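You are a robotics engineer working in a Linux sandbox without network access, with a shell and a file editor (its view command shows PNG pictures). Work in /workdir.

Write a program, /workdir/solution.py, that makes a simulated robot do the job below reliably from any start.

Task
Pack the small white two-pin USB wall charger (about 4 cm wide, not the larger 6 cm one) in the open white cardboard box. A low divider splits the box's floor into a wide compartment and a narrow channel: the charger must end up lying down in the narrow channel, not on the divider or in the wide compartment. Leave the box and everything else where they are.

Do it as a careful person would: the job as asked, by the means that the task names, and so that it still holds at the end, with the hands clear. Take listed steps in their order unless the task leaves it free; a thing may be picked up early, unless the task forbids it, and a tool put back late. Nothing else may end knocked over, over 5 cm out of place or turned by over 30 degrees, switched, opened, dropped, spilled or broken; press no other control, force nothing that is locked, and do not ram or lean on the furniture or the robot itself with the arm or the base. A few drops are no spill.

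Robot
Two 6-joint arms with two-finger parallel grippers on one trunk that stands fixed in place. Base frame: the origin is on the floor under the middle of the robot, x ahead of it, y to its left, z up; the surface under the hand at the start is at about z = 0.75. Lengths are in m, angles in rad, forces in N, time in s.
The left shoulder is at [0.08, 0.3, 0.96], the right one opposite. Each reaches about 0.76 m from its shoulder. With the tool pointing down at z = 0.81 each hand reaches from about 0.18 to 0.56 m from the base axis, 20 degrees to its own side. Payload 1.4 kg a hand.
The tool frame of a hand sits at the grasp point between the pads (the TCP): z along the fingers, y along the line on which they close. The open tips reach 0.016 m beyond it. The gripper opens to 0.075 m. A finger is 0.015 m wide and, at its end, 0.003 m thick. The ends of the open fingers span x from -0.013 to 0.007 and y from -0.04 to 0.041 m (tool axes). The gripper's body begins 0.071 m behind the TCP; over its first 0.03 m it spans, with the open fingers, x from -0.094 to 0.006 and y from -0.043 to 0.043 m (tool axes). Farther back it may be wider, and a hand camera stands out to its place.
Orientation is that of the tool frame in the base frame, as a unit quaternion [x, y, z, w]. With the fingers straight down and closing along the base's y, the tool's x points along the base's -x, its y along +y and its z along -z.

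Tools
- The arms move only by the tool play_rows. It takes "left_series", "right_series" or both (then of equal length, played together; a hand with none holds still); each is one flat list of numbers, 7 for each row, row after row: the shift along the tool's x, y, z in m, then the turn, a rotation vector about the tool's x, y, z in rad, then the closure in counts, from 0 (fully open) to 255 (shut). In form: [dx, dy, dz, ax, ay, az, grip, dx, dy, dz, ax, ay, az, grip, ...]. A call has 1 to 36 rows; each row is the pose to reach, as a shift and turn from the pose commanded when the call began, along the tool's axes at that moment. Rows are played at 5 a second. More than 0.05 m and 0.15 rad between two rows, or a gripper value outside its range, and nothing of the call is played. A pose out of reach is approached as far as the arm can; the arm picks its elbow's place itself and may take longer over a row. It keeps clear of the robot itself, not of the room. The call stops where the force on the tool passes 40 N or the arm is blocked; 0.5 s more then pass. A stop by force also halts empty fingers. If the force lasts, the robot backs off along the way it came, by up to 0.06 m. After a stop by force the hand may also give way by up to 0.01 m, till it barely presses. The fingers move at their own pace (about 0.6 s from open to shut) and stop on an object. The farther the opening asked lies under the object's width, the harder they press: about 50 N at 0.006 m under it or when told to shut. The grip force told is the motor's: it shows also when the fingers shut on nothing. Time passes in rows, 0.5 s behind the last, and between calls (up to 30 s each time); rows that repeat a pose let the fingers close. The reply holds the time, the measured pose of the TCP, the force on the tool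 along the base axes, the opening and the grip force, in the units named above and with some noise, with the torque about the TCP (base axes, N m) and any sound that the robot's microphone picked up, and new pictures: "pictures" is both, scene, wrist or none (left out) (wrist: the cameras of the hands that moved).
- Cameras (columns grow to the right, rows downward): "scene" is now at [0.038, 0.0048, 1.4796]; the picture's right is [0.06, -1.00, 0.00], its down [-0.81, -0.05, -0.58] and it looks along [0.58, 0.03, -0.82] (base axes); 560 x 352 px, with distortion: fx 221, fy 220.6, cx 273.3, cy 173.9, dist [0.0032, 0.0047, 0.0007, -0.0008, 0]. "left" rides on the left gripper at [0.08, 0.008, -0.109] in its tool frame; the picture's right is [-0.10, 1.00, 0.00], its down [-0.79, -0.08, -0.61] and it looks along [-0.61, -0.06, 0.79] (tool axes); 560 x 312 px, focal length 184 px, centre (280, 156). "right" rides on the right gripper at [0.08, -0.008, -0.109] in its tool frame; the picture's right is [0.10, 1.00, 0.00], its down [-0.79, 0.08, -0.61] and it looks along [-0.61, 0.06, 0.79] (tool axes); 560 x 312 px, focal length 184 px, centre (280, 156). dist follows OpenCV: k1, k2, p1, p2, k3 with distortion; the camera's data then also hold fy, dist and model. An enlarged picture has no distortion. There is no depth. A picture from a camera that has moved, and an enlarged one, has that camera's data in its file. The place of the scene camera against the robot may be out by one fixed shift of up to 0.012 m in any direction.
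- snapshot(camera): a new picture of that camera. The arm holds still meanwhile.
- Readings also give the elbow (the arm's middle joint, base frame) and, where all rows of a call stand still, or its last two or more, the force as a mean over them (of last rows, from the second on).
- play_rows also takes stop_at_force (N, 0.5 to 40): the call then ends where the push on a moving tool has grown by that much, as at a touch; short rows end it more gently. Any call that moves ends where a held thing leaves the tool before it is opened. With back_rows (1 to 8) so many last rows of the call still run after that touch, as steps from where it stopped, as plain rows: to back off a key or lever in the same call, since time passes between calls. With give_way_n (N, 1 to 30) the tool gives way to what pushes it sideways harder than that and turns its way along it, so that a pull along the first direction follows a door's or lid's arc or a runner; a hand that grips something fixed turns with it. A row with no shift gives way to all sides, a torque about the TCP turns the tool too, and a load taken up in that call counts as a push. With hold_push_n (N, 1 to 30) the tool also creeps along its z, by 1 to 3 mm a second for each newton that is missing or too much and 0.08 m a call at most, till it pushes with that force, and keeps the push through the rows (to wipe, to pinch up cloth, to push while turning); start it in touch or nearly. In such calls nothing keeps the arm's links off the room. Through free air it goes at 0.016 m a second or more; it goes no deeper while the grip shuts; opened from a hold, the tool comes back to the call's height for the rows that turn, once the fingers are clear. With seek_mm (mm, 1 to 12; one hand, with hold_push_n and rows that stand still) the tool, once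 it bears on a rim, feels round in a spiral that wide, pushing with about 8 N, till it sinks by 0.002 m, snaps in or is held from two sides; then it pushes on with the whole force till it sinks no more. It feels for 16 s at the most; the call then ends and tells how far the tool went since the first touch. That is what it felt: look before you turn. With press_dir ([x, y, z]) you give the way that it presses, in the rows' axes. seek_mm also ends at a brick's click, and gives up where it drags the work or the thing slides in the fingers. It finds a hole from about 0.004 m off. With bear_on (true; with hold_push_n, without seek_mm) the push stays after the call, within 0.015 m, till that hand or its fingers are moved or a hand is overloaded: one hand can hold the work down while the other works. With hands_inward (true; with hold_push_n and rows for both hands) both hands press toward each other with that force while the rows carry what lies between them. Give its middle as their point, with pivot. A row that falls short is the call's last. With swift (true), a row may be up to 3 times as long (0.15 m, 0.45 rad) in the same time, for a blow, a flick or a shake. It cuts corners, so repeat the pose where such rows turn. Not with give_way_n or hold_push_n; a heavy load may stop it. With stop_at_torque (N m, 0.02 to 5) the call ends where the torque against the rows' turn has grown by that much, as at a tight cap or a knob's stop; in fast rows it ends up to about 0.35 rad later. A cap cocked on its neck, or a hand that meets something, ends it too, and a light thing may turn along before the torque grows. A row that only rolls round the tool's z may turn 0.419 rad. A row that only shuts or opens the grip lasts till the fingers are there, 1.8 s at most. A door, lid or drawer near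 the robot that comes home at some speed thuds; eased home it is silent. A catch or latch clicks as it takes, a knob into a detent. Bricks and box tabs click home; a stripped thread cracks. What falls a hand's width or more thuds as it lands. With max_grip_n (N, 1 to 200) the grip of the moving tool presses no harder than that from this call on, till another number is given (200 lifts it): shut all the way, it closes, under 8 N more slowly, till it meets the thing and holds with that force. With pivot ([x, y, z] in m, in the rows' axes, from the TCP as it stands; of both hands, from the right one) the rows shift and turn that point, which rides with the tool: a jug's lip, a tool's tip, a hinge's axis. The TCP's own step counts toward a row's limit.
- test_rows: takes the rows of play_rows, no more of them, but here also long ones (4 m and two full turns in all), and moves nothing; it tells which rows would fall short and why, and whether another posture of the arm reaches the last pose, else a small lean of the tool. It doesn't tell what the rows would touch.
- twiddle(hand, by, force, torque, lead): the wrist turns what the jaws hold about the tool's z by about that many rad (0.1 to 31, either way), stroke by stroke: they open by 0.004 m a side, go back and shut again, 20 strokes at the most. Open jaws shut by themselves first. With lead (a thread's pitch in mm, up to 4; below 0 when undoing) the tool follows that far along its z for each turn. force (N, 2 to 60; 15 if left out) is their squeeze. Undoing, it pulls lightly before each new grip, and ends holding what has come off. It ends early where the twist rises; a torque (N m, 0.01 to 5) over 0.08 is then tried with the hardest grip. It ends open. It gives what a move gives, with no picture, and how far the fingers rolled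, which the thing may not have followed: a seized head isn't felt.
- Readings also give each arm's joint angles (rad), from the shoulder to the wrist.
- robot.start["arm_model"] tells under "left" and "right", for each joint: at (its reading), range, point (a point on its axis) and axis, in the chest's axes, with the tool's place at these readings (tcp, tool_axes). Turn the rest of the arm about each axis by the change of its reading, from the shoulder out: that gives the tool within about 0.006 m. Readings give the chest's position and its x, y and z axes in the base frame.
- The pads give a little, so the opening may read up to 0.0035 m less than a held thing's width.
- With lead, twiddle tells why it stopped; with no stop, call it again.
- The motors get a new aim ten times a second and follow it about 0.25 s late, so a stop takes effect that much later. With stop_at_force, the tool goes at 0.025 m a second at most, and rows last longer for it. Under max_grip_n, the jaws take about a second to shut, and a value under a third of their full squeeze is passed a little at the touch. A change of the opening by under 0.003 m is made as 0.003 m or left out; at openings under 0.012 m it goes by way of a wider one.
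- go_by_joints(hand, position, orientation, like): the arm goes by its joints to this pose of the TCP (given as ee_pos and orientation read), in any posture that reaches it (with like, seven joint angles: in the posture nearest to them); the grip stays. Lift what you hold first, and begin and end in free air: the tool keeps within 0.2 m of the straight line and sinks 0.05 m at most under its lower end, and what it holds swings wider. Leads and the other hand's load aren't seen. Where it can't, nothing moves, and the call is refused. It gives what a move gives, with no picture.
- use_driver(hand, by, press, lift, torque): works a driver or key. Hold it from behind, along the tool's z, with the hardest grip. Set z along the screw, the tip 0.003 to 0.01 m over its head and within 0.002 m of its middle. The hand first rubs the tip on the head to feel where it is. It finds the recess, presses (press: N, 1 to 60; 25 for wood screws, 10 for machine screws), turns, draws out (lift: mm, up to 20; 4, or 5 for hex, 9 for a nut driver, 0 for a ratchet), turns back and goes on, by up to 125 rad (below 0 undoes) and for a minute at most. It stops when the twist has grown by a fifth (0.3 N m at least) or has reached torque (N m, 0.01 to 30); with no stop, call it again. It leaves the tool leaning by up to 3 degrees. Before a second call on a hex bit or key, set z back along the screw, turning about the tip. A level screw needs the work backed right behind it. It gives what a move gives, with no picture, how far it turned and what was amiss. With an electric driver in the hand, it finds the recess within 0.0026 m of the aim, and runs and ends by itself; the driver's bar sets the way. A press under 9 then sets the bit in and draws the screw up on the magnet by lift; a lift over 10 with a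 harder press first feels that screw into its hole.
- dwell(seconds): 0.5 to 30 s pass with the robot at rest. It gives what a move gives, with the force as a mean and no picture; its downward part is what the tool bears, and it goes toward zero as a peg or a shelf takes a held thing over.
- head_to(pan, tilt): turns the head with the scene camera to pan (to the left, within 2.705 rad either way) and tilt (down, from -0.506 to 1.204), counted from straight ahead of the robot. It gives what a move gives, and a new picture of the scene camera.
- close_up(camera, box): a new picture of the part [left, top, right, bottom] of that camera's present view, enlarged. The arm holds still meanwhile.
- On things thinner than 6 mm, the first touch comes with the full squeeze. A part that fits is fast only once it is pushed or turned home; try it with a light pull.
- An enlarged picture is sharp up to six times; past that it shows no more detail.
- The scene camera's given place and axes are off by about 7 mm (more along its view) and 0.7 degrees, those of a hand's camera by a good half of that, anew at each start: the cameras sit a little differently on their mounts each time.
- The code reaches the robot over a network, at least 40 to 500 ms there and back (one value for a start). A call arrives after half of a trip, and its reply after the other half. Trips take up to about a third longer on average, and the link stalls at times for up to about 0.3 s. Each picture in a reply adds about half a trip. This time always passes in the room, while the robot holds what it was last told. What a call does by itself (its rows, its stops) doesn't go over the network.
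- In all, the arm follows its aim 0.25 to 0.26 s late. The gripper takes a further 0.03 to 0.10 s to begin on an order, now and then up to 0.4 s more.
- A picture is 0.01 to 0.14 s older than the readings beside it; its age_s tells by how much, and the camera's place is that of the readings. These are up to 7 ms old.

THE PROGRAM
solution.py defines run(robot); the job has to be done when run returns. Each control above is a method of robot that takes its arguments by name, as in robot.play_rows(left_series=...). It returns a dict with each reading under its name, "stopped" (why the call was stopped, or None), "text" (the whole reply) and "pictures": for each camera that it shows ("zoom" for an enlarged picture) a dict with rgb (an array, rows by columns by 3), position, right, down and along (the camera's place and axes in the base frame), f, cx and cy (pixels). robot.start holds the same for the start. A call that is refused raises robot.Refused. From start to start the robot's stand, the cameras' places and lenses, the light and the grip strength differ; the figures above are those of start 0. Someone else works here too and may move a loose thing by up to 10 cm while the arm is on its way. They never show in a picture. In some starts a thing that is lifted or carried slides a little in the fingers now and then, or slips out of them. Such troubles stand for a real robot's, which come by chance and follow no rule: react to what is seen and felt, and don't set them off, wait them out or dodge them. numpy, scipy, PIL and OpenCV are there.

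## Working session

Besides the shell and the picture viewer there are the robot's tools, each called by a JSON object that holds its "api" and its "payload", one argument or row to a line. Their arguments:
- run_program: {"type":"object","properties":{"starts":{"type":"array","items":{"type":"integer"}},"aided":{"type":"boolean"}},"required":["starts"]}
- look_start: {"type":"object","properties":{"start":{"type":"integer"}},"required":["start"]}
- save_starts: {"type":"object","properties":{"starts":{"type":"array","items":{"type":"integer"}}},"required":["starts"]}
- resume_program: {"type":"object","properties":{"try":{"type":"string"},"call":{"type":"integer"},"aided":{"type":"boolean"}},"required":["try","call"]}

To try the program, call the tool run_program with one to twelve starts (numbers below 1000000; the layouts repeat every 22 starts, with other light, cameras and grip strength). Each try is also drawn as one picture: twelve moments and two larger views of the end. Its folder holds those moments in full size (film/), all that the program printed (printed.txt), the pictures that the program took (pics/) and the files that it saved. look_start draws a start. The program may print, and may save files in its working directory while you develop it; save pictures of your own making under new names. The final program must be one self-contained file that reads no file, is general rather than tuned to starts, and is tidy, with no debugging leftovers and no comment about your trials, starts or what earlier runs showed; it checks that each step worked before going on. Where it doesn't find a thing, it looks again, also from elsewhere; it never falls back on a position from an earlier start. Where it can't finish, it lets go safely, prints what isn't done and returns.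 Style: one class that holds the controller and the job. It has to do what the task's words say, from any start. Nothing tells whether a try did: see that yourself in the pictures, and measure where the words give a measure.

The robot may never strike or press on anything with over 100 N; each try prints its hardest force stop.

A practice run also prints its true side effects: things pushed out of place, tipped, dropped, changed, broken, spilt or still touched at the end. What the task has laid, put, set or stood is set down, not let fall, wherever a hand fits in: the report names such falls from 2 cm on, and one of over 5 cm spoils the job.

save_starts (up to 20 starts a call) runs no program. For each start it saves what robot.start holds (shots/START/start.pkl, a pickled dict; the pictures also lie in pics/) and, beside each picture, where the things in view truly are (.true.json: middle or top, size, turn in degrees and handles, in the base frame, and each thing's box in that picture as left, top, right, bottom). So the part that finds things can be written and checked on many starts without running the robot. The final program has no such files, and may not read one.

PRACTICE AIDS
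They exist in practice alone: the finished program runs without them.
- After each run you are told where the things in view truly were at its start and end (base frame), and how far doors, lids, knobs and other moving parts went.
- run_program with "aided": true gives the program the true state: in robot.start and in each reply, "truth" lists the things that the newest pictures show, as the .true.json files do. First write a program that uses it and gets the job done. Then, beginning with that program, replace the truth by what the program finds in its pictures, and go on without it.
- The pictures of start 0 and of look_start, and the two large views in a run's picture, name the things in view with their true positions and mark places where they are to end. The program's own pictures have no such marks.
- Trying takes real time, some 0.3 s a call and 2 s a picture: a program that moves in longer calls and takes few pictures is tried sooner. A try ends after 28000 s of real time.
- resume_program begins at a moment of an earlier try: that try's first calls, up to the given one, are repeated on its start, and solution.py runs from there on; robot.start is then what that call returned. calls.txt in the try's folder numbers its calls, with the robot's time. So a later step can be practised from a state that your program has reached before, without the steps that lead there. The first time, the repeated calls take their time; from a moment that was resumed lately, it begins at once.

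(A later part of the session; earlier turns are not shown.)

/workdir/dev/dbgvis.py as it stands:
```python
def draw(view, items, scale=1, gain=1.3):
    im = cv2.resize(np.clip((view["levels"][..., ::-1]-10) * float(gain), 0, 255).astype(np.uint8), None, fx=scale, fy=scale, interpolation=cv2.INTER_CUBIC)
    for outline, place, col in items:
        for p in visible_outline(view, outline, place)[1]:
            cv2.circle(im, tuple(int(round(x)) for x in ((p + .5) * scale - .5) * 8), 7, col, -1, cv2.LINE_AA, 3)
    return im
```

View /tmp/s.png

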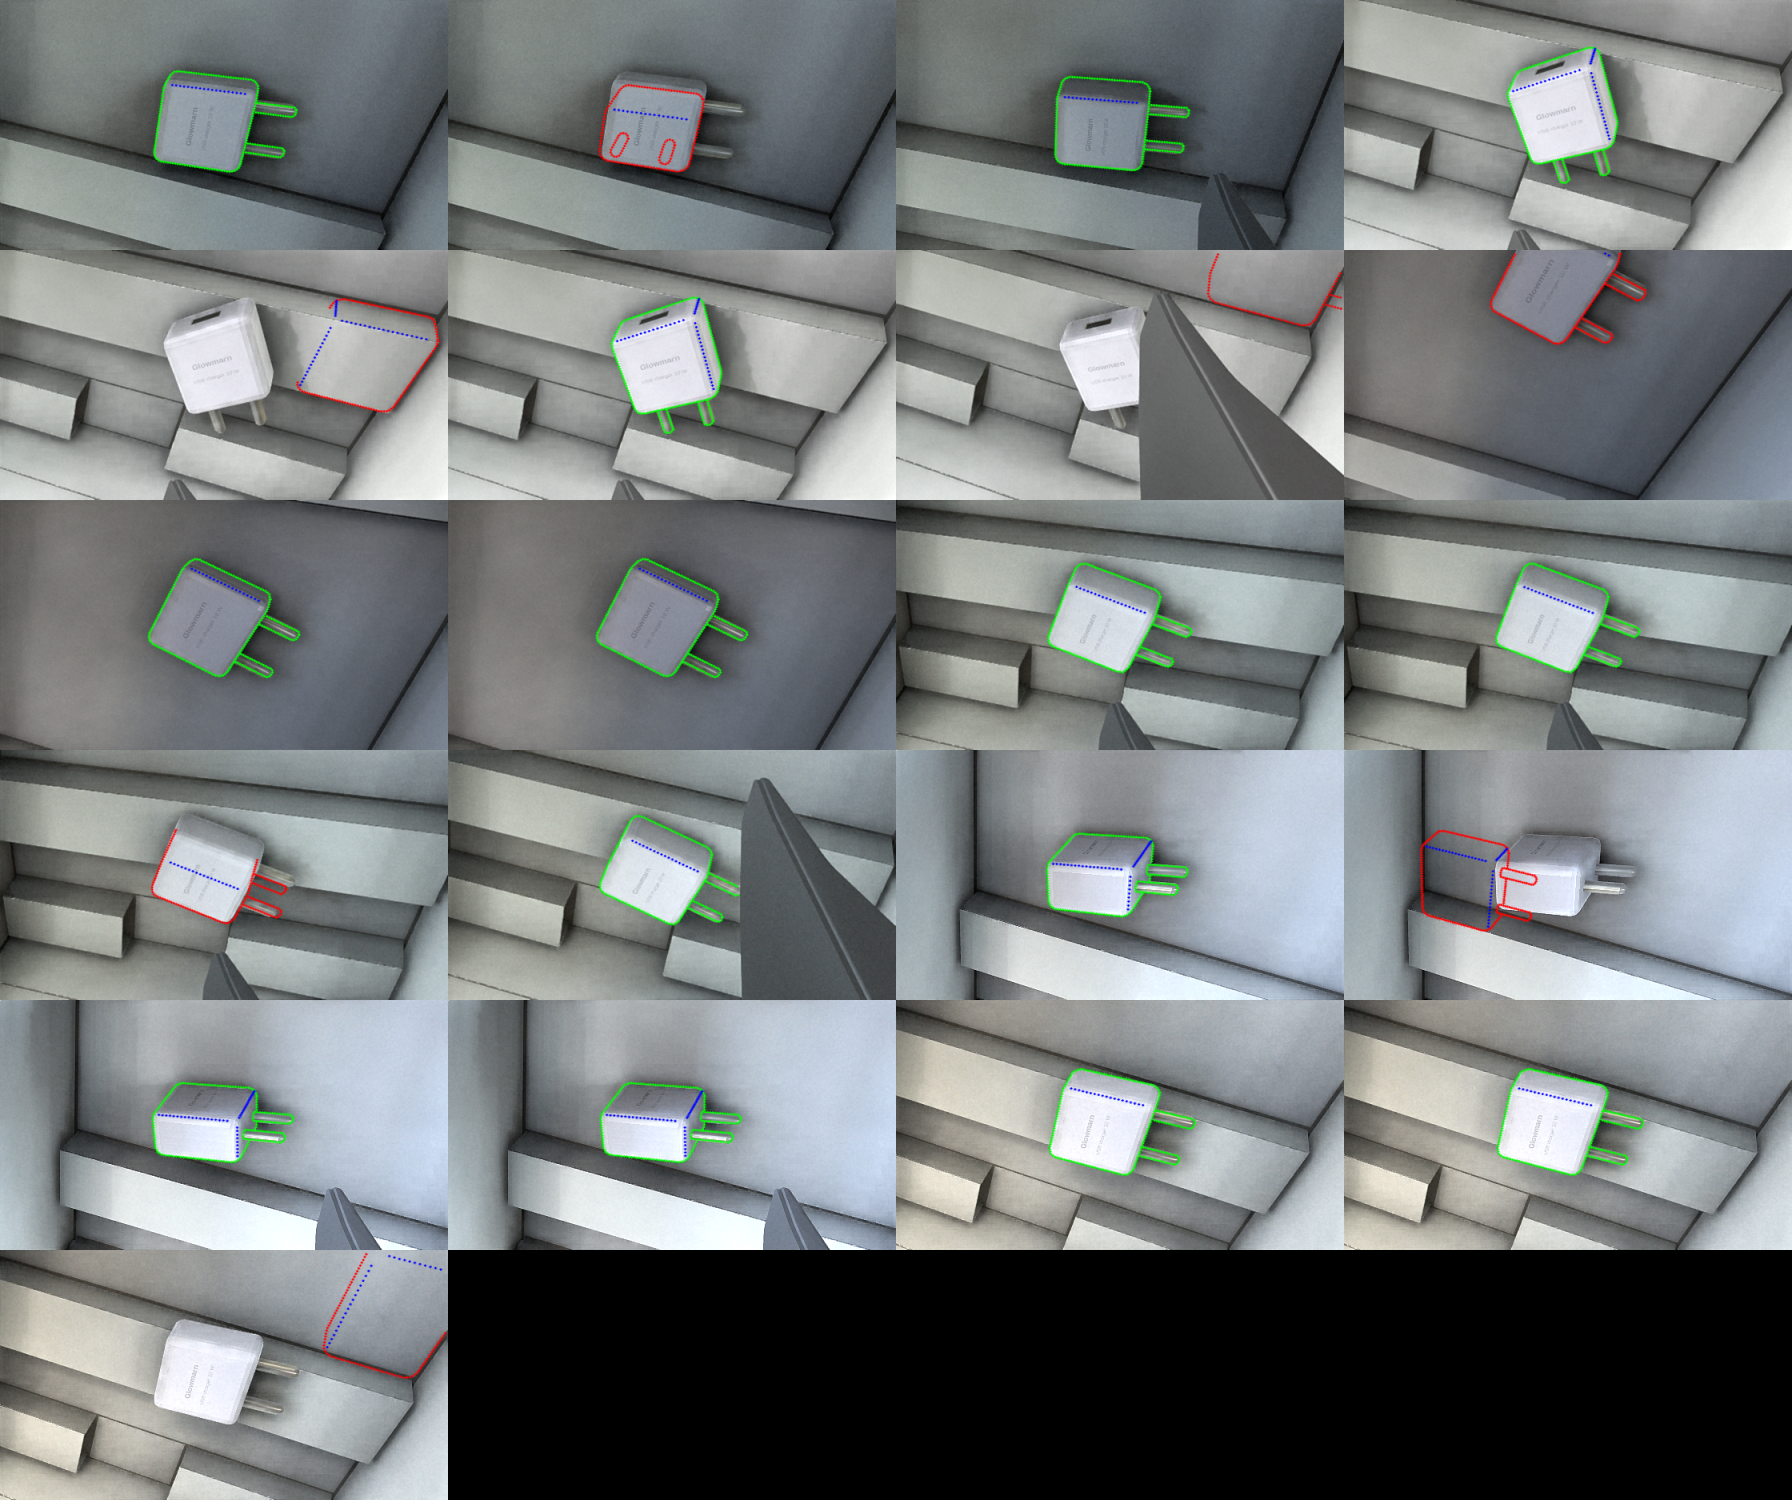

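```bash
cd /workdir && cat dev/build.sh && wc dev/part1.py dev/part2.py && cat dev/part1.py
```

```text
#!/bin/bash
cd /workdir; cat dev/part1.py dev/part2.py > dev/main.py
if [ "$1" = debug ]; then cat dev/main.py dev/dbgvis.py dev/debug.py $2 > solution.py; else cp dev/main.py solution.py; fi
python3 -m py_compile solution.py
  560  3586 28434 dev/part1.py
  516  2839 26706 dev/part2.py
 1076  6425 55140 total
"""Packs the small USB wall charger flat into the narrow channel of the white box.

The channel is hardly wider than the charger, so the charger is gripped lengthwise, one fingertip
between its pins, and lowered where a recess widens the channel. Box, charger and fingers are
located by fitting their outlines to the edges in the pictures.
"""
import itertools

import cv2
import numpy as np
from scipy.spatial.transform import Rotation

TABLE_Z = 0.75
SIDES = ("left", "right")

# The box in its own frame: x along the channel, y toward the channel's side, z up from the table.
BOX_X, BOX_Y, BOX_TOP, WALL, FLOOR = 0.117, 0.157, 0.150, 0.0048, 0.003
IN_X, IN_Y = BOX_X - WALL, BOX_Y - WALL
CHANNEL_Y, RECESS_X, INSERT_TOP = (0.0795, 0.119), (-0.0233, 0.0362), 0.0245
WALLS = np.array([
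    [[-BOX_X, -BOX_Y, 0], [-IN_X, BOX_Y, BOX_TOP]],
    [[IN_X, -BOX_Y, 0], [BOX_X, BOX_Y, BOX_TOP]],
    [[-BOX_X, -BOX_Y, 0], [BOX_X, -IN_Y, BOX_TOP]],
    [[-BOX_X, IN_Y, 0], [BOX_X, BOX_Y, BOX_TOP]],
])
INSERTS = np.array([
    [[-IN_X, 0.0434, FLOOR], [IN_X, CHANNEL_Y[0], INSERT_TOP]],
    [[-IN_X, CHANNEL_Y[1], FLOOR], [RECESS_X[0], 0.1505, INSERT_TOP]],
    [[RECESS_X[1], CHANNEL_Y[1], FLOOR], [IN_X, 0.1505, INSERT_TOP]],
    [[-IN_X, -IN_Y, FLOOR], [IN_X, -0.1084, 0.0205]],
])
BOX_PARTS = np.vstack([WALLS, INSERTS])

# The charger in its own frame: origin in the middle of the body, x toward the pins, z across its thickness.
HALF_BODY = np.array([0.021, 0.019, 0.0115])
ROUNDING, PIN_Y, PIN_RADIUS, PIN_LENGTH = 0.004, 0.0095, 0.0021, 0.0185

# The hand in the tool frame; a finger's y counts outward from its pad.
MAX_OPENING = 0.075
FINGER_CORNER = np.array([0.007, 0, 0.0145])
FINGER_OUTLINE = np.array([[-0.035, 0.001, -0.0216], [-0.014, 0.0003, 0.0053], [-0.0036, 0, 0.0143],
                           [0.007, 0, 0.0143], [0.007, 0.0026, 0.0143], [0.007, 0.0074, -0.0123],
                           [0.007, 0.0233, -0.0505]])
FINGER_SECTIONS = np.array([[0.0145, -0.004, 0.003], [-0.012, -0.028, 0.0075], [-0.05, -0.066, 0.024],
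                            [-0.058, -0.096, 0.024], [-0.071, -0.096, 0.024]])  # z, x of the back, thickness
PALM = np.array(list(itertools.product((-0.094, 0.007), (-0.047, 0.047), (-0.058, -0.1))))
HAND_BALLS = np.array([[x, y, -0.083, 0.014] for x in (-0.084, -0.044, -0.005) for y in (-0.035, 0, 0.035)]
                      + [[x, 0, -0.123, 0.012] for x in (0, 0.02, 0.04, 0.06)]
                      + [[0.086, 0, -0.123, 0.024], [-0.08, 0, -0.1, 0.022],
                         [-0.044, 0, -0.11, 0.032], [-0.044, 0, -0.14, 0.032]])  # x, y, z, radius
JOINT_PLAY = np.array([0.004, 0.012, 0.007, 0.006, 0.006, 0.004])  # how far friction leaves each joint behind
STRAIGHT_ELBOW = 0.24

PACKING_TILTS = (40, 45)  # leaning the fingers this far keeps the gripper's body off the wall behind the channel
HOVER = 0.06
CRUISE = BOX_TOP + 0.06
FINGER_ROOM = 0.016  # how much wider than the charger the fingers open
LEANING = 9  # degrees of slant from which the charger is taken to lean on something
ABOVE_INSERTS = 0.032
LOWERING_GAP = 0.0042  # from the divider; leaves the pins as much room on the other side
LOW_ALLOWANCE = 0.008  # the hand may come this much nearer to table and inserts than to walls
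HEAD_TURNS = ((0.0, 0.95), (0.5, 1.0), (-0.5, 1.0))

CONTOUR_STEP = 0.0012
EDGE_BINS = 12
BLURS = (8.0, 5.5, 4.0, 2.8, 2.0, 1.4, 1.0)


# ---------------------------------------------------------------- poses

def pose(rotation=None, position=(0, 0, 0)):
    matrix = np.eye(4)
    if rotation is not None:
        matrix[:3, :3] = rotation
    matrix[:3, 3] = position
    return matrix


def turn(axes, degrees):
    return Rotation.from_euler(axes, degrees, degrees=True).as_matrix()


def spin(vector):
    return cv2.Rodrigues(np.asarray(vector, float))[0]


def inverse(matrix):
    return pose(matrix[:3, :3].T, -matrix[:3, :3].T @ matrix[:3, 3])


def apply(matrix, points):
    return np.asarray(points) @ matrix[:3, :3].T + matrix[:3, 3]


def lifted(matrix, height):
    return pose(position=(0, 0, height)) @ matrix


def nudged(matrix, step):
    """The pose turned about its own origin by step[:3] and shifted by step[3:], both in the outer axes."""
    return pose(spin(step[:3]) @ matrix[:3, :3], matrix[:3, 3] + step[3:])


def difference(a, b):
    """The step that nudges pose b into pose a."""
    return np.r_[Rotation.from_matrix(a[:3, :3] @ b[:3, :3].T).as_rotvec(), a[:3, 3] - b[:3, 3]]


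def between(a, b, metres, radians):
    """Poses on the straight way from a (left out) to b, at most these steps apart."""
    step = difference(b, a)
    count = int(np.ceil(max(np.linalg.norm(step[3:]) / metres, np.linalg.norm(step[:3]) / radians, 1)))
    return [nudged(a, step * k / count) for k in range(1, count + 1)]


def spread(degrees, metres):
    return np.r_[np.radians(degrees) * np.ones(3), np.asarray(metres) * np.ones(3)]


def upright_axis(matrix):
    return int(np.abs(matrix[2, :3]).argmax())


def slant(matrix):
    """Degrees between the vertical and the pose's most upright axis."""
    return np.degrees(np.arccos(min(np.abs(matrix[2, :3]).max(), 1)))


def levelled(matrix):
    """The nearest pose that has one axis vertical."""
    axis = matrix[:3, upright_axis(matrix)]
    hinge = np.cross(axis * np.sign(axis[2]), (0, 0, 1))
    return nudged(matrix, np.r_[hinge / np.sinc(slant(matrix) / 180), 0, 0, 0])


# ---------------------------------------------------------------- shapes

def charger_solids():
    octant = np.array([d for d in itertools.product(range(4), repeat=3) if sum(d) == 3], float)
    corner = HALF_BODY - ROUNDING + ROUNDING * octant / np.linalg.norm(octant, axis=1, keepdims=True)
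    body = np.vstack([corner * signs for signs in itertools.product((-1, 1), repeat=3)])
    pin = np.array([[HALF_BODY[0] + x, radius * np.cos(a), radius * np.sin(a)]
                    for x, radius in ((0, PIN_RADIUS), (PIN_LENGTH - 0.001, PIN_RADIUS), (PIN_LENGTH, 0.001))
                    for a in np.arange(12) * np.pi / 6])
    return [body, pin + (0, PIN_Y, 0), pin - (0, PIN_Y, 0)]


def finger_solids(opening):
    """Both fingers as convex pieces, each given by points along its edges."""
    pieces = [np.array([[x, opening / 2 + y, z] for z, back, thickness in np.linspace(a, b, 5)
                        for x in np.linspace(back, FINGER_CORNER[0], 4) for y in (0, thickness)])
              for a, b in zip(FINGER_SECTIONS, FINGER_SECTIONS[1:])]
    return pieces + [piece * (1, -1, 1) for piece in pieces]


def box_lines():
    """The box's edges as (start, end, whether it is a dark inner crease)."""
    lines = []
    for x, y, z, crease in ((BOX_X, BOX_Y, 0, False), (IN_X, IN_Y, FLOOR, True)):
        ring = [(x, y), (-x, y), (-x, -y), (x, -y)]
        for a, b in zip(ring, ring[1:] + ring[:1]):
            lines += [((*a, z), (*b, z), crease), ((*a, z), (*a, BOX_TOP), crease)]
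            if not crease:
                lines.append(((*a, BOX_TOP), (*b, BOX_TOP), False))
    off_walls = (IN_X - 0.003, IN_Y - 0.003)
    for (x0, y0, z0), (x1, y1, z1) in INSERTS:
        ring = [(x0, y0), (x1, y0), (x1, y1), (x0, y1)]
        for a, b in zip(ring, ring[1:] + ring[:1]):
            lines.append(((*a, z1), (*b, z1), False))
            if np.all(np.abs(np.add(a, b) / 2) < off_walls):
                lines.append(((*a, z0), (*b, z0), True))
            if np.all(np.abs(a) < off_walls):
                lines.append(((*a, z0), (*a, z1), False))
    return lines + [((RECESS_X[0], CHANNEL_Y[1], FLOOR), (RECESS_X[1], CHANNEL_Y[1], FLOOR), True)]


CHARGER = charger_solids()
CHARGER_POINTS = np.vstack(CHARGER)
BOX_LINES = box_lines()
CIRCLE = np.array([(np.cos(a), np.sin(a), 0) for a in np.arange(12) * np.pi / 6])
POSTURES = ((np.eye(3), HALF_BODY[2]), (turn("x", 90), HALF_BODY[1]), (turn("y", -90), HALF_BODY[0]))


def grip_pose(charger, across, sign, tilt, lean=0):
    """The tool's pose in the charger's frame for a grip from above that closes along one of the charger's axes."""
    up = upright_axis(charger)
    down, closing = -np.eye(3)[up] * np.sign(charger[2, up]), np.eye(3)[across] * sign
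    square = np.column_stack([np.cross(closing, down), closing, down])
    rotation = square @ turn("yx", (-tilt, lean))
    tip = FINGER_CORNER if tilt > 0 else FINGER_CORNER - (0.011, 0, 0)
    reach = (0.001, 0, 0.002) if across == 0 else (0, 0, 0.005)  # between the pins there is room for the very tip only
    return pose(rotation, square @ reach - rotation @ tip)


def grip_width(grip):
    return 2 * HALF_BODY[np.abs(grip[:3, 1]).argmax()]


def resting(charger):
    """The seen pose without its slant, unless the charger clearly leans on something."""
    return levelled(charger) if slant(charger) < LEANING else charger


def distance_to(parts, points):
    """Each point's distance to the nearest of the cuboids, below zero inside one."""
    beyond = np.maximum(parts[:, 0] - points[:, None], points[:, None] - parts[:, 1])
    return (np.linalg.norm(np.maximum(beyond, 0), axis=2) + np.minimum(beyond.max(2), 0)).min(1)


def behind_box(eye, points):
    """Which points a part of the box hides from the eye, all in the box's frame."""
    rays = (points - eye)[:, None, None, :]
    cores = BOX_PARTS + ((0.0007, 0.0007, -0.003), (-0.0007, -0.0007, -0.0007))
    cuts = (cores - eye) / np.where(np.abs(rays) < 1e-9, 1e-9, rays)
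    enter, leave = cuts.min(2).max(-1), cuts.max(2).min(-1)
    return ((enter < leave) & (enter < 1) & (leave > 0)).any(1)


# ---------------------------------------------------------------- pictures

def camera_pose(picture):
    axes = np.column_stack([picture["right"], picture["down"], picture["along"]])
    return pose(Rotation.from_matrix(axes).as_matrix(), picture["position"])


def make_view(picture, place):
    rgb, fx, fy = picture["rgb"], picture["f"], picture.get("fy", picture["f"])
    if "dist" in picture:
        lens = np.array([[fx, 0, picture["cx"]], [0, fy, picture["cy"]], [0, 0, 1]])
        rgb = cv2.undistort(rgb, lens, np.asarray(picture["dist"], float))
    levels = rgb.astype(np.float32) + 10
    log = np.log(levels)
    tones = np.dstack([log.mean(2), log[..., 2] - log[..., 0]])
    smooth = cv2.blur(tones, (1, 5))
    grain = max(np.percentile(np.linalg.norm(smooth[:, 2:] - smooth[:, :-2], axis=2), 30), 0.004)
    return {"pose": place, "f": np.array([fx, fy]), "c": np.array([picture["cx"], picture["cy"]]) - 0.5,
            "levels": levels, "tones": tones, "grain": grain, "hidden": np.zeros(rgb.shape[:2], np.uint8), "edges": {}}


def project(view, points):
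    local = (np.asarray(points) - view["pose"][:3, 3]) @ view["pose"][:3, :3]
    return local[..., :2] / np.maximum(local[..., 2:], 0.005) * view["f"] + view["c"]


def in_sight(view, pixels):
    height, width = view["hidden"].shape
    inside = np.all((pixels >= 3) & (pixels <= (width - 4, height - 4)), axis=-1)
    cells = np.clip(np.rint(pixels), 0, (width - 1, height - 1)).astype(int)
    return inside & (view["hidden"][cells[..., 1], cells[..., 0]] == 0)


def hide(view, place, solids, margin=4):
    """Marks the pixels that these convex solids cover as not to be used."""
    for solid in solids:
        hull = cv2.convexHull(np.rint(project(view, apply(place, solid))).astype(np.int32))
        cv2.fillConvexPoly(view["hidden"], hull, 1)
        cv2.polylines(view["hidden"], [hull], True, 1, 2 * margin)


# An outline function gives points on a thing's visible edges and the edges' directions there,
# both in the thing's frame, and which of the points lie in dark creases.

def charger_contour(view, place):
    """Evenly spaced points all round the charger as the camera sees it, and the contour's directions there."""
    eye = apply(inverse(place), view["pose"][:3, 3])
    flat = [project(view, apply(place, solid)).astype(np.float32) for solid in CHARGER]
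    orders = [cv2.convexHull(pixels, returnPoints=False)[:, 0] for pixels in flat]
< truncated lines 297-326 >
...tween two faces in sight."""
    eye = apply(inverse(place), view["pose"][:3, 3])
    facing = np.abs(eye) - HALF_BODY > 0.12 * np.linalg.norm(eye)
    samples = [(np.where(axis, at, np.sign(eye) * (HALF_BODY - 0.3 * ROUNDING)), axis)
               for axis, half in zip(np.eye(3), HALF_BODY - ROUNDING) if facing[axis == 0].all()
               for at in np.arange(-half, half, 1.5 * CONTOUR_STEP)]
    return clear_of_box(view, place, *np.reshape(samples, (-1, 2, 3)).swapaxes(0, 1))


def box_outline(view, place):
    points, directions, creases = [], [], []
    for start, end, crease in BOX_LINES:
        dense = np.linspace(start, end, 150)
        pixels = project(view, apply(place, dense))
        run = np.r_[0, np.cumsum(np.linalg.norm(np.diff(pixels, axis=0), axis=1))]
        keep = np.r_[False, np.diff(run // 5) > 0] & (run < run[-1] - 3) & in_sight(view, pixels)
        points.append(dense[keep])
        directions.append(np.tile(np.subtract(end, start), (keep.sum(), 1)))
        creases.append(np.full(keep.sum(), crease))
    points = np.vstack(points)
    seen = ~behind_box(apply(inverse(place), view["pose"][:3, 3]), points)
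    return points[seen], np.vstack(directions)[seen], np.concatenate(creases)[seen]


def finger_outline(opening):
    chain = FINGER_OUTLINE + (0, opening / 2, 0)
    samples = np.array([(a + (b - a) * (k + 0.5) / count, b - a)
                        for a, b, count in zip(chain, chain[1:], (12, 6, 6, 2, 14, 20)) for k in range(count)])
    samples = np.vstack([samples, samples * (1, -1, 1)])
    return lambda view, place: (samples[:, 0], samples[:, 1], np.zeros(len(samples), bool))


def visible_outline(view, outline, place):
    points, directions, creases = outline(view, place)
    pixels = project(view, apply(place, points))
    along = project(view, apply(place, points + 1e-3 * directions)) - pixels
    normals = along[:, ::-1] * (-1, 1) / np.maximum(np.linalg.norm(along, axis=1, keepdims=True), 1e-12)
    seen = in_sight(view, pixels)
    return points[seen], pixels[seen], normals[seen], creases[seen]


def edge_maps(view, blur):
    """For each direction, how clearly an edge runs that way near each pixel."""
    edges = view["edges"]
    if not edges:
        down, right = np.mgrid[-7:8, -7:8]
        strength = []
        for angle in np.arange(EDGE_BINS) * np.pi / EDGE_BINS:
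            across = right * np.cos(angle) + down * np.sin(angle)
            along = down * np.cos(angle) - right * np.sin(angle)
            fine, wide = (across * np.exp(-across ** 2 / (2 * s ** 2) - along ** 2 / 14) for s in (0.9, 2.4))
            kernel = fine / (fine * across).sum() - wide / (wide * across).sum()
            strength.append(np.linalg.norm(cv2.filter2D(view["tones"], -1, kernel.astype(np.float32)), axis=2))
        strength = np.array(strength)
        noise = max(float(np.median(strength[:, ::4, ::4])), 0.001)
        strength = np.maximum(strength - 0.5 * strength.max(0) - 0.7 * noise, 0)
        edges[0] = strength / (strength + 1.5 * noise)
    if blur not in edges:
        edges[blur] = np.array([cv2.GaussianBlur(plane, (0, 0), blur) for plane in edges[0]])
    return edges[blur]


def search_pose(view, outline, guess, sigma, count=1200):
    """Annealed random search round the guess for the pose whose outline lies best on the picture's edges."""
    random = np.random.default_rng(0)
    points, pixels, _, _ = visible_outline(view, outline, guess)
    if len(points) < 12:
        return guess
    reach = max(np.median(np.linalg.norm(project(view, apply(nudged(guess, step), points)) - pixels, axis=1))
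                for step in np.diag(sigma))
    widest = min(sum(blur > reach / 3 for blur in BLURS), len(BLURS) - 2)
    neutral = 2 * edge_maps(view, 0)[:, ::4, ::4].mean()
    height, width = view["hidden"].shape
    unseen = np.pad(view["hidden"][1:-1, 1:-1] > 0, 1, constant_values=True)
    steps, best = random.normal(size=(2 * count, 6)) * sigma, np.zeros(6)
    for level in np.rint(np.linspace(widest, len(BLURS) - 1, 8)).astype(int):
        points, _, normals, _ = visible_outline(view, outline, nudged(guess, best))
        if len(points) < 12:
            break
        some = random.permutation(len(points))[:150]
        bins = np.rint(np.arctan2(normals[some, 1], normals[some, 0]) / np.pi * EDGE_BINS).astype(int) % EDGE_BINS
        turned = points[some] @ guess[:3, :3].T @ Rotation.from_rotvec(-steps[:, :3]).as_matrix()
        cells = np.rint(project(view, turned + (guess[:3, 3] + steps[:, 3:])[:, None]))
        columns, rows = np.moveaxis(np.clip(cells, 0, (width - 1, height - 1)).astype(int), -1, 0)
        score = np.where(unseen[rows, columns], neutral, edge_maps(view, BLURS[level])[bins, rows, columns]).mean(1)
        elite = steps[np.argsort(-score * np.exp(-0.006 * ((steps / sigma) ** 2).sum(1)))[:count // 25]]
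        best = elite[0]
        a, b, c = random.integers(len(elite), size=(3, count))
        steps = elite[a] + 0.45 * (elite[b] - elite[c]) + random.normal(size=(count, 6)) * sigma * 0.02 * BLURS[level]
        steps[:len(elite)] = elite
    return nudged(guess, best)


def edge_offsets(view, pixels, normals, creases, reach):
    """How many pixels along each normal the nearest clear edge lies, and how clear it is (0 to 1)."""
    across = np.arange(-reach - 3, reach + 3.1, 0.5)
    profile = 0
    for slide in (-2, -1, 0, 1, 2):
        middle = pixels + slide * normals[:, ::-1] * (1, -1)
        grid = (middle[:, None] + across[:, None] * normals[:, None]).astype(np.float32)
        profile = profile + cv2.remap(view["levels"], grid, None, cv2.INTER_LINEAR, borderMode=cv2.BORDER_REPLICATE)
    profile = profile / profile.mean(1, keepdims=True)
    profile = np.dstack([profile.mean(2), profile[..., 2] - profile[..., 0]])
    step = np.linalg.norm(profile[:, 8:-4] - profile[:, 4:-8] - (profile[:, 12:] - profile[:, :-12]) / 3, axis=2)
    valley = (profile[:, 9:-3, 0] + profile[:, 3:-9, 0]) / 2 - profile[:, 6:-6, 0]
    strength = np.where(creases[:, None], np.maximum(1.5 * valley, 0.6 * step), step)
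    across = across[6:-6]
    peak = np.zeros(strength.shape, bool)
    peak[:, 1:-1] = (strength[:, 1:-1] >= strength[:, :-2]) & (strength[:, 1:-1] > strength[:, 2:])
    rows = np.arange(len(pixels))
    pick = np.clip((peak * np.sqrt(strength) * np.exp(-(across / reach) ** 2)).argmax(1), 1, len(across) - 2)
    before, top, after = (strength[rows, pick + k] for k in (-1, 0, 1))
    fraction = np.clip((after - before) / np.maximum(4 * top - 2 * before - 2 * after, 1e-6), -0.5, 0.5)
    return across[pick] + 0.5 * fraction, peak[rows, pick] * top ** 2 / (top ** 2 + (3.7 * view["grain"]) ** 2)


def refine_pose(view, outline, place, guess, sigma):
    """Least-squares fit of the outline to the edges near it, held loosely to the guess."""
    for reach in (5, 4, 3, 3, 2, 2):
        points, pixels, normals, creases = visible_outline(view, outline, place)
        if len(points) < 12:
            break
        offsets, clear = edge_offsets(view, pixels, normals, creases, reach)
        slopes = np.column_stack([((project(view, apply(nudged(place, step), points)) - pixels) * normals).sum(1)
                                  for step in np.eye(6) * 1e-5]) / 1e-5
        pull, step = difference(guess, place) / sigma ** 2, np.zeros(6)
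        for _ in range(4):
            weights = 0.25 * clear / (1 + ((offsets - slopes @ step) / (0.3 * reach)) ** 2)
            step = np.linalg.solve(slopes.T @ (slopes * weights[:, None]) + np.diag(sigma ** -2.0),
                                   slopes.T @ (weights * offsets) + pull)
        place = nudged(place, step)
    return place


def matches(view, outline, place, metres=0.0008):
    """The outline's points in sight, and which of them have a clear edge this near."""
    points, pixels, normals, creases = visible_outline(view, outline, place)
    if not len(points):
        return points, np.zeros(0, bool)
    slack = np.clip(metres * view["f"][0] / np.linalg.norm(place[:3, 3] - view["pose"][:3, 3]), 1.5, 8)
    offsets, clear = edge_offsets(view, pixels, normals, creases, round(slack) + 3)
    return points, (np.abs(offsets) < slack) & (clear > 0.5)


def agreement(view, outline, place):
    """The share of the outline that lies on edges; a mere scrap of outline does not count for much."""
    points, hits = matches(view, outline, place)
    return hits.sum() / max(len(points), 40)


def evidence(view, place):
    """How much of the picture a charger in this pose explains, for choosing between poses."""
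    outline, ridges = matches(view, charger_outline, place)[1], matches(view, charger_ridges, place, 0.002)[1]
    return (outline - 0.4).sum() + 0.5 * (ridges - 0.3).sum()


def looks_like_charger(view, place):
    """Whether most of a charger in this pose is in sight, with matching body and pins, and is a plain white."""
    points, hits = matches(view, charger_outline, place)
    pins = points[:, 0] > HALF_BODY[0] + 0.002
    if len(points) < 0.6 * len(charger_contour(view, place)[0]) or pins.sum() < 8:
        return False
    up = upright_axis(place)
    face = np.array(list(itertools.product(np.linspace(-0.6, 0.6, 5), repeat=3)))
    face[:, up] = np.sign(place[2, up])
    pixels = project(view, apply(place, face * HALF_BODY)).astype(np.float32)
    light, blue = cv2.remap(view["tones"], pixels[None], None, cv2.INTER_LINEAR, borderMode=cv2.BORDER_REPLICATE)[0].T
    plain_white = np.median(blue) > -0.3 and np.median(np.abs(light - np.median(light))) < 0.08
    looks_like_charger.info = (len(points) / len(charger_contour(view, place)[0]), hits[~pins].mean(), hits[pins].mean(), np.median(blue), np.median(np.abs(light - np.median(light))))
    return plain_white and hits[~pins].mean() > 0.7 and hits[pins].mean() > 0.6


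def fit_pose(view, outline, guess, sigma, pivot=None, count=1200):
    """The thing's pose and its agreement with the picture. sigma spreads the guess about the pivot."""
    offset = np.zeros(3) if pivot is None else apply(inverse(guess), pivot)
    there, back = pose(position=offset), pose(position=-offset)

    def about_pivot(view, place):
        points, directions, creases = outline(view, place @ back)
        return points - offset, directions, creases

    rough = search_pose(view, about_pivot, guess @ there, sigma, count)
    place = refine_pose(view, about_pivot, rough, guess @ there, sigma) @ back
    return place, agreement(view, outline, place)


def recognise(view, spot, supports):
    """The charger's pose if the view shows it about this spot, resting at one of these heights, else None."""
    eye = view["pose"][:3, 3]
    slants = (1,) if len(supports) == 1 else (1, 14)
    best, most = None, 0
    for support, (posture, half), yaw, free in itertools.product(supports, POSTURES, range(0, 360, 45), slants):
        middle = eye + (spot - eye) * (TABLE_Z + support + half - eye[2]) / (spot[2] - eye[2])
        guess, sigma = pose(turn("z", yaw) @ posture, middle), spread((free, free, 18), (0.007, 0.007, 0.003))
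        place = fit_pose(view, charger_outline, guess, sigma, count=500)[0]
        score = evidence(view, place) - 0.5 * free
        if score > most:
            best, most = place, score
    recognise.best = best
    return best if best is not None and looks_like_charger(view, best) else None


def top_view(view, plane, half_size, cell):
    """The picture's tones laid out on a square of the plane, which cells are in sight, and their places."""
    ticks = np.arange(-half_size, half_size, cell)
    x, y = np.meshgrid(ticks, ticks)
    places = apply(plane, np.dstack([x, y, 0 * x]))
    pixels = project(view, places).astype(np.float32)
    tones = cv2.remap(view["tones"], pixels, None, cv2.INTER_LINEAR, borderMode=cv2.BORDER_REPLICATE)
    return tones, in_sight(view, pixels), places


def peaks_of(score, places, least):
    """The local peaks of a score as (value, place), highest first."""
    peaks = (score == cv2.dilate(score, np.ones((13, 13)))) & (score > least)
    return sorted(zip(score[peaks], places[peaks]), key=lambda entry: -entry[0])


def rim_candidates(view, cell=0.004):
    """Poses of the box, up to a half turn, whose rim matches a rectangle of edges, best first."""
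    nx, ny = round(BOX_X / cell), round(BOX_Y / cell)
    found = []
    for yaw in range(-90, 90, 3):
        tones, seen, places = top_view(view, pose(turn("z", yaw), (0.5, 0, TABLE_Z + BOX_TOP)), 0.56, cell)
        slope_y, slope_x = (np.linalg.norm(np.gradient(tones, axis=axis), axis=2) for axis in (0, 1))
        score = 1
        for edge, size, shift in ((slope_x - slope_y, (3, 2 * ny), (0, nx)), (slope_y - slope_x, (2 * nx, 3), (ny, 0))):
            line = cv2.blur(np.where(seen, np.clip(edge / 0.08, 0, 1), 0.25), size)
            line = cv2.dilate(line, np.ones((3, 3))) + 0.1
            score = score * np.roll(line, shift, (0, 1)) * np.roll(line, np.negative(shift), (0, 1))
        inner = np.s_[ny:-ny, nx:-nx]
        found += [(value, pose(turn("z", yaw), (x, y, TABLE_Z)))
                  for value, (x, y, _) in peaks_of(score[inner], places[inner], 0)[:3]]
    kept = []
    for _, place in sorted(found, key=lambda entry: -entry[0]):
        if all(np.abs(difference(place, other) / spread(10, 0.025)).max() > 1 for other in kept):
            kept.append(place)
        if len(kept) == 6:
            break
    return kept


def pale_spots(view, cell=0.003):
    """Places where something about the charger's size is whiter than what is round it, clearest first."""
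    tones, seen, places = top_view(view, pose(position=(0.45, 0, TABLE_Z + 0.016)), 0.54, cell)
    whiteness = cv2.blur(0.4 * tones[..., 0] + tones[..., 1], (5, 5))
    around = np.sort([np.roll(whiteness, (round(13 * np.sin(a)), round(13 * np.cos(a))), (0, 1))
                      for a in np.arange(12) * np.pi / 6], axis=0)
    contrast = cv2.GaussianBlur((whiteness - around[7:10].mean(0)) * seen, (0, 0), 2.5)
    return [place for _, place in peaks_of(contrast, places, 0.03)]


def busy_spots(view, box, cell=0.002):
    """Places inside the box with edges in all directions that are not the box's own, clearest first."""
    own = np.zeros_like(view["hidden"])
    for pixel in visible_outline(view, box_outline, box)[1]:
        cv2.circle(own, tuple(np.rint(pixel).astype(int)), 4, 1, -1)
    tones, seen, places = top_view({**view, "hidden": view["hidden"] | own}, lifted(box, INSERT_TOP), BOX_Y, cell)
    inside = np.all(np.abs(apply(inverse(box), places)[..., :2]) < (IN_X, IN_Y), axis=-1)
    down, right = np.gradient(cv2.GaussianBlur(tones[..., 0], (0, 0), 0.7))
    weight = (seen & inside) / (down ** 2 + right ** 2 + 0.03 ** 2)
    a, b, c = (cv2.GaussianBlur(weight * term, (0, 0), 0.017 / cell) for term in (down ** 2, down * right, right ** 2))
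    weakest = (a + c) / 2 - np.hypot((a - c) / 2, b)
    return [place for _, place in peaks_of(weakest * inside, places, 0.01)]
```

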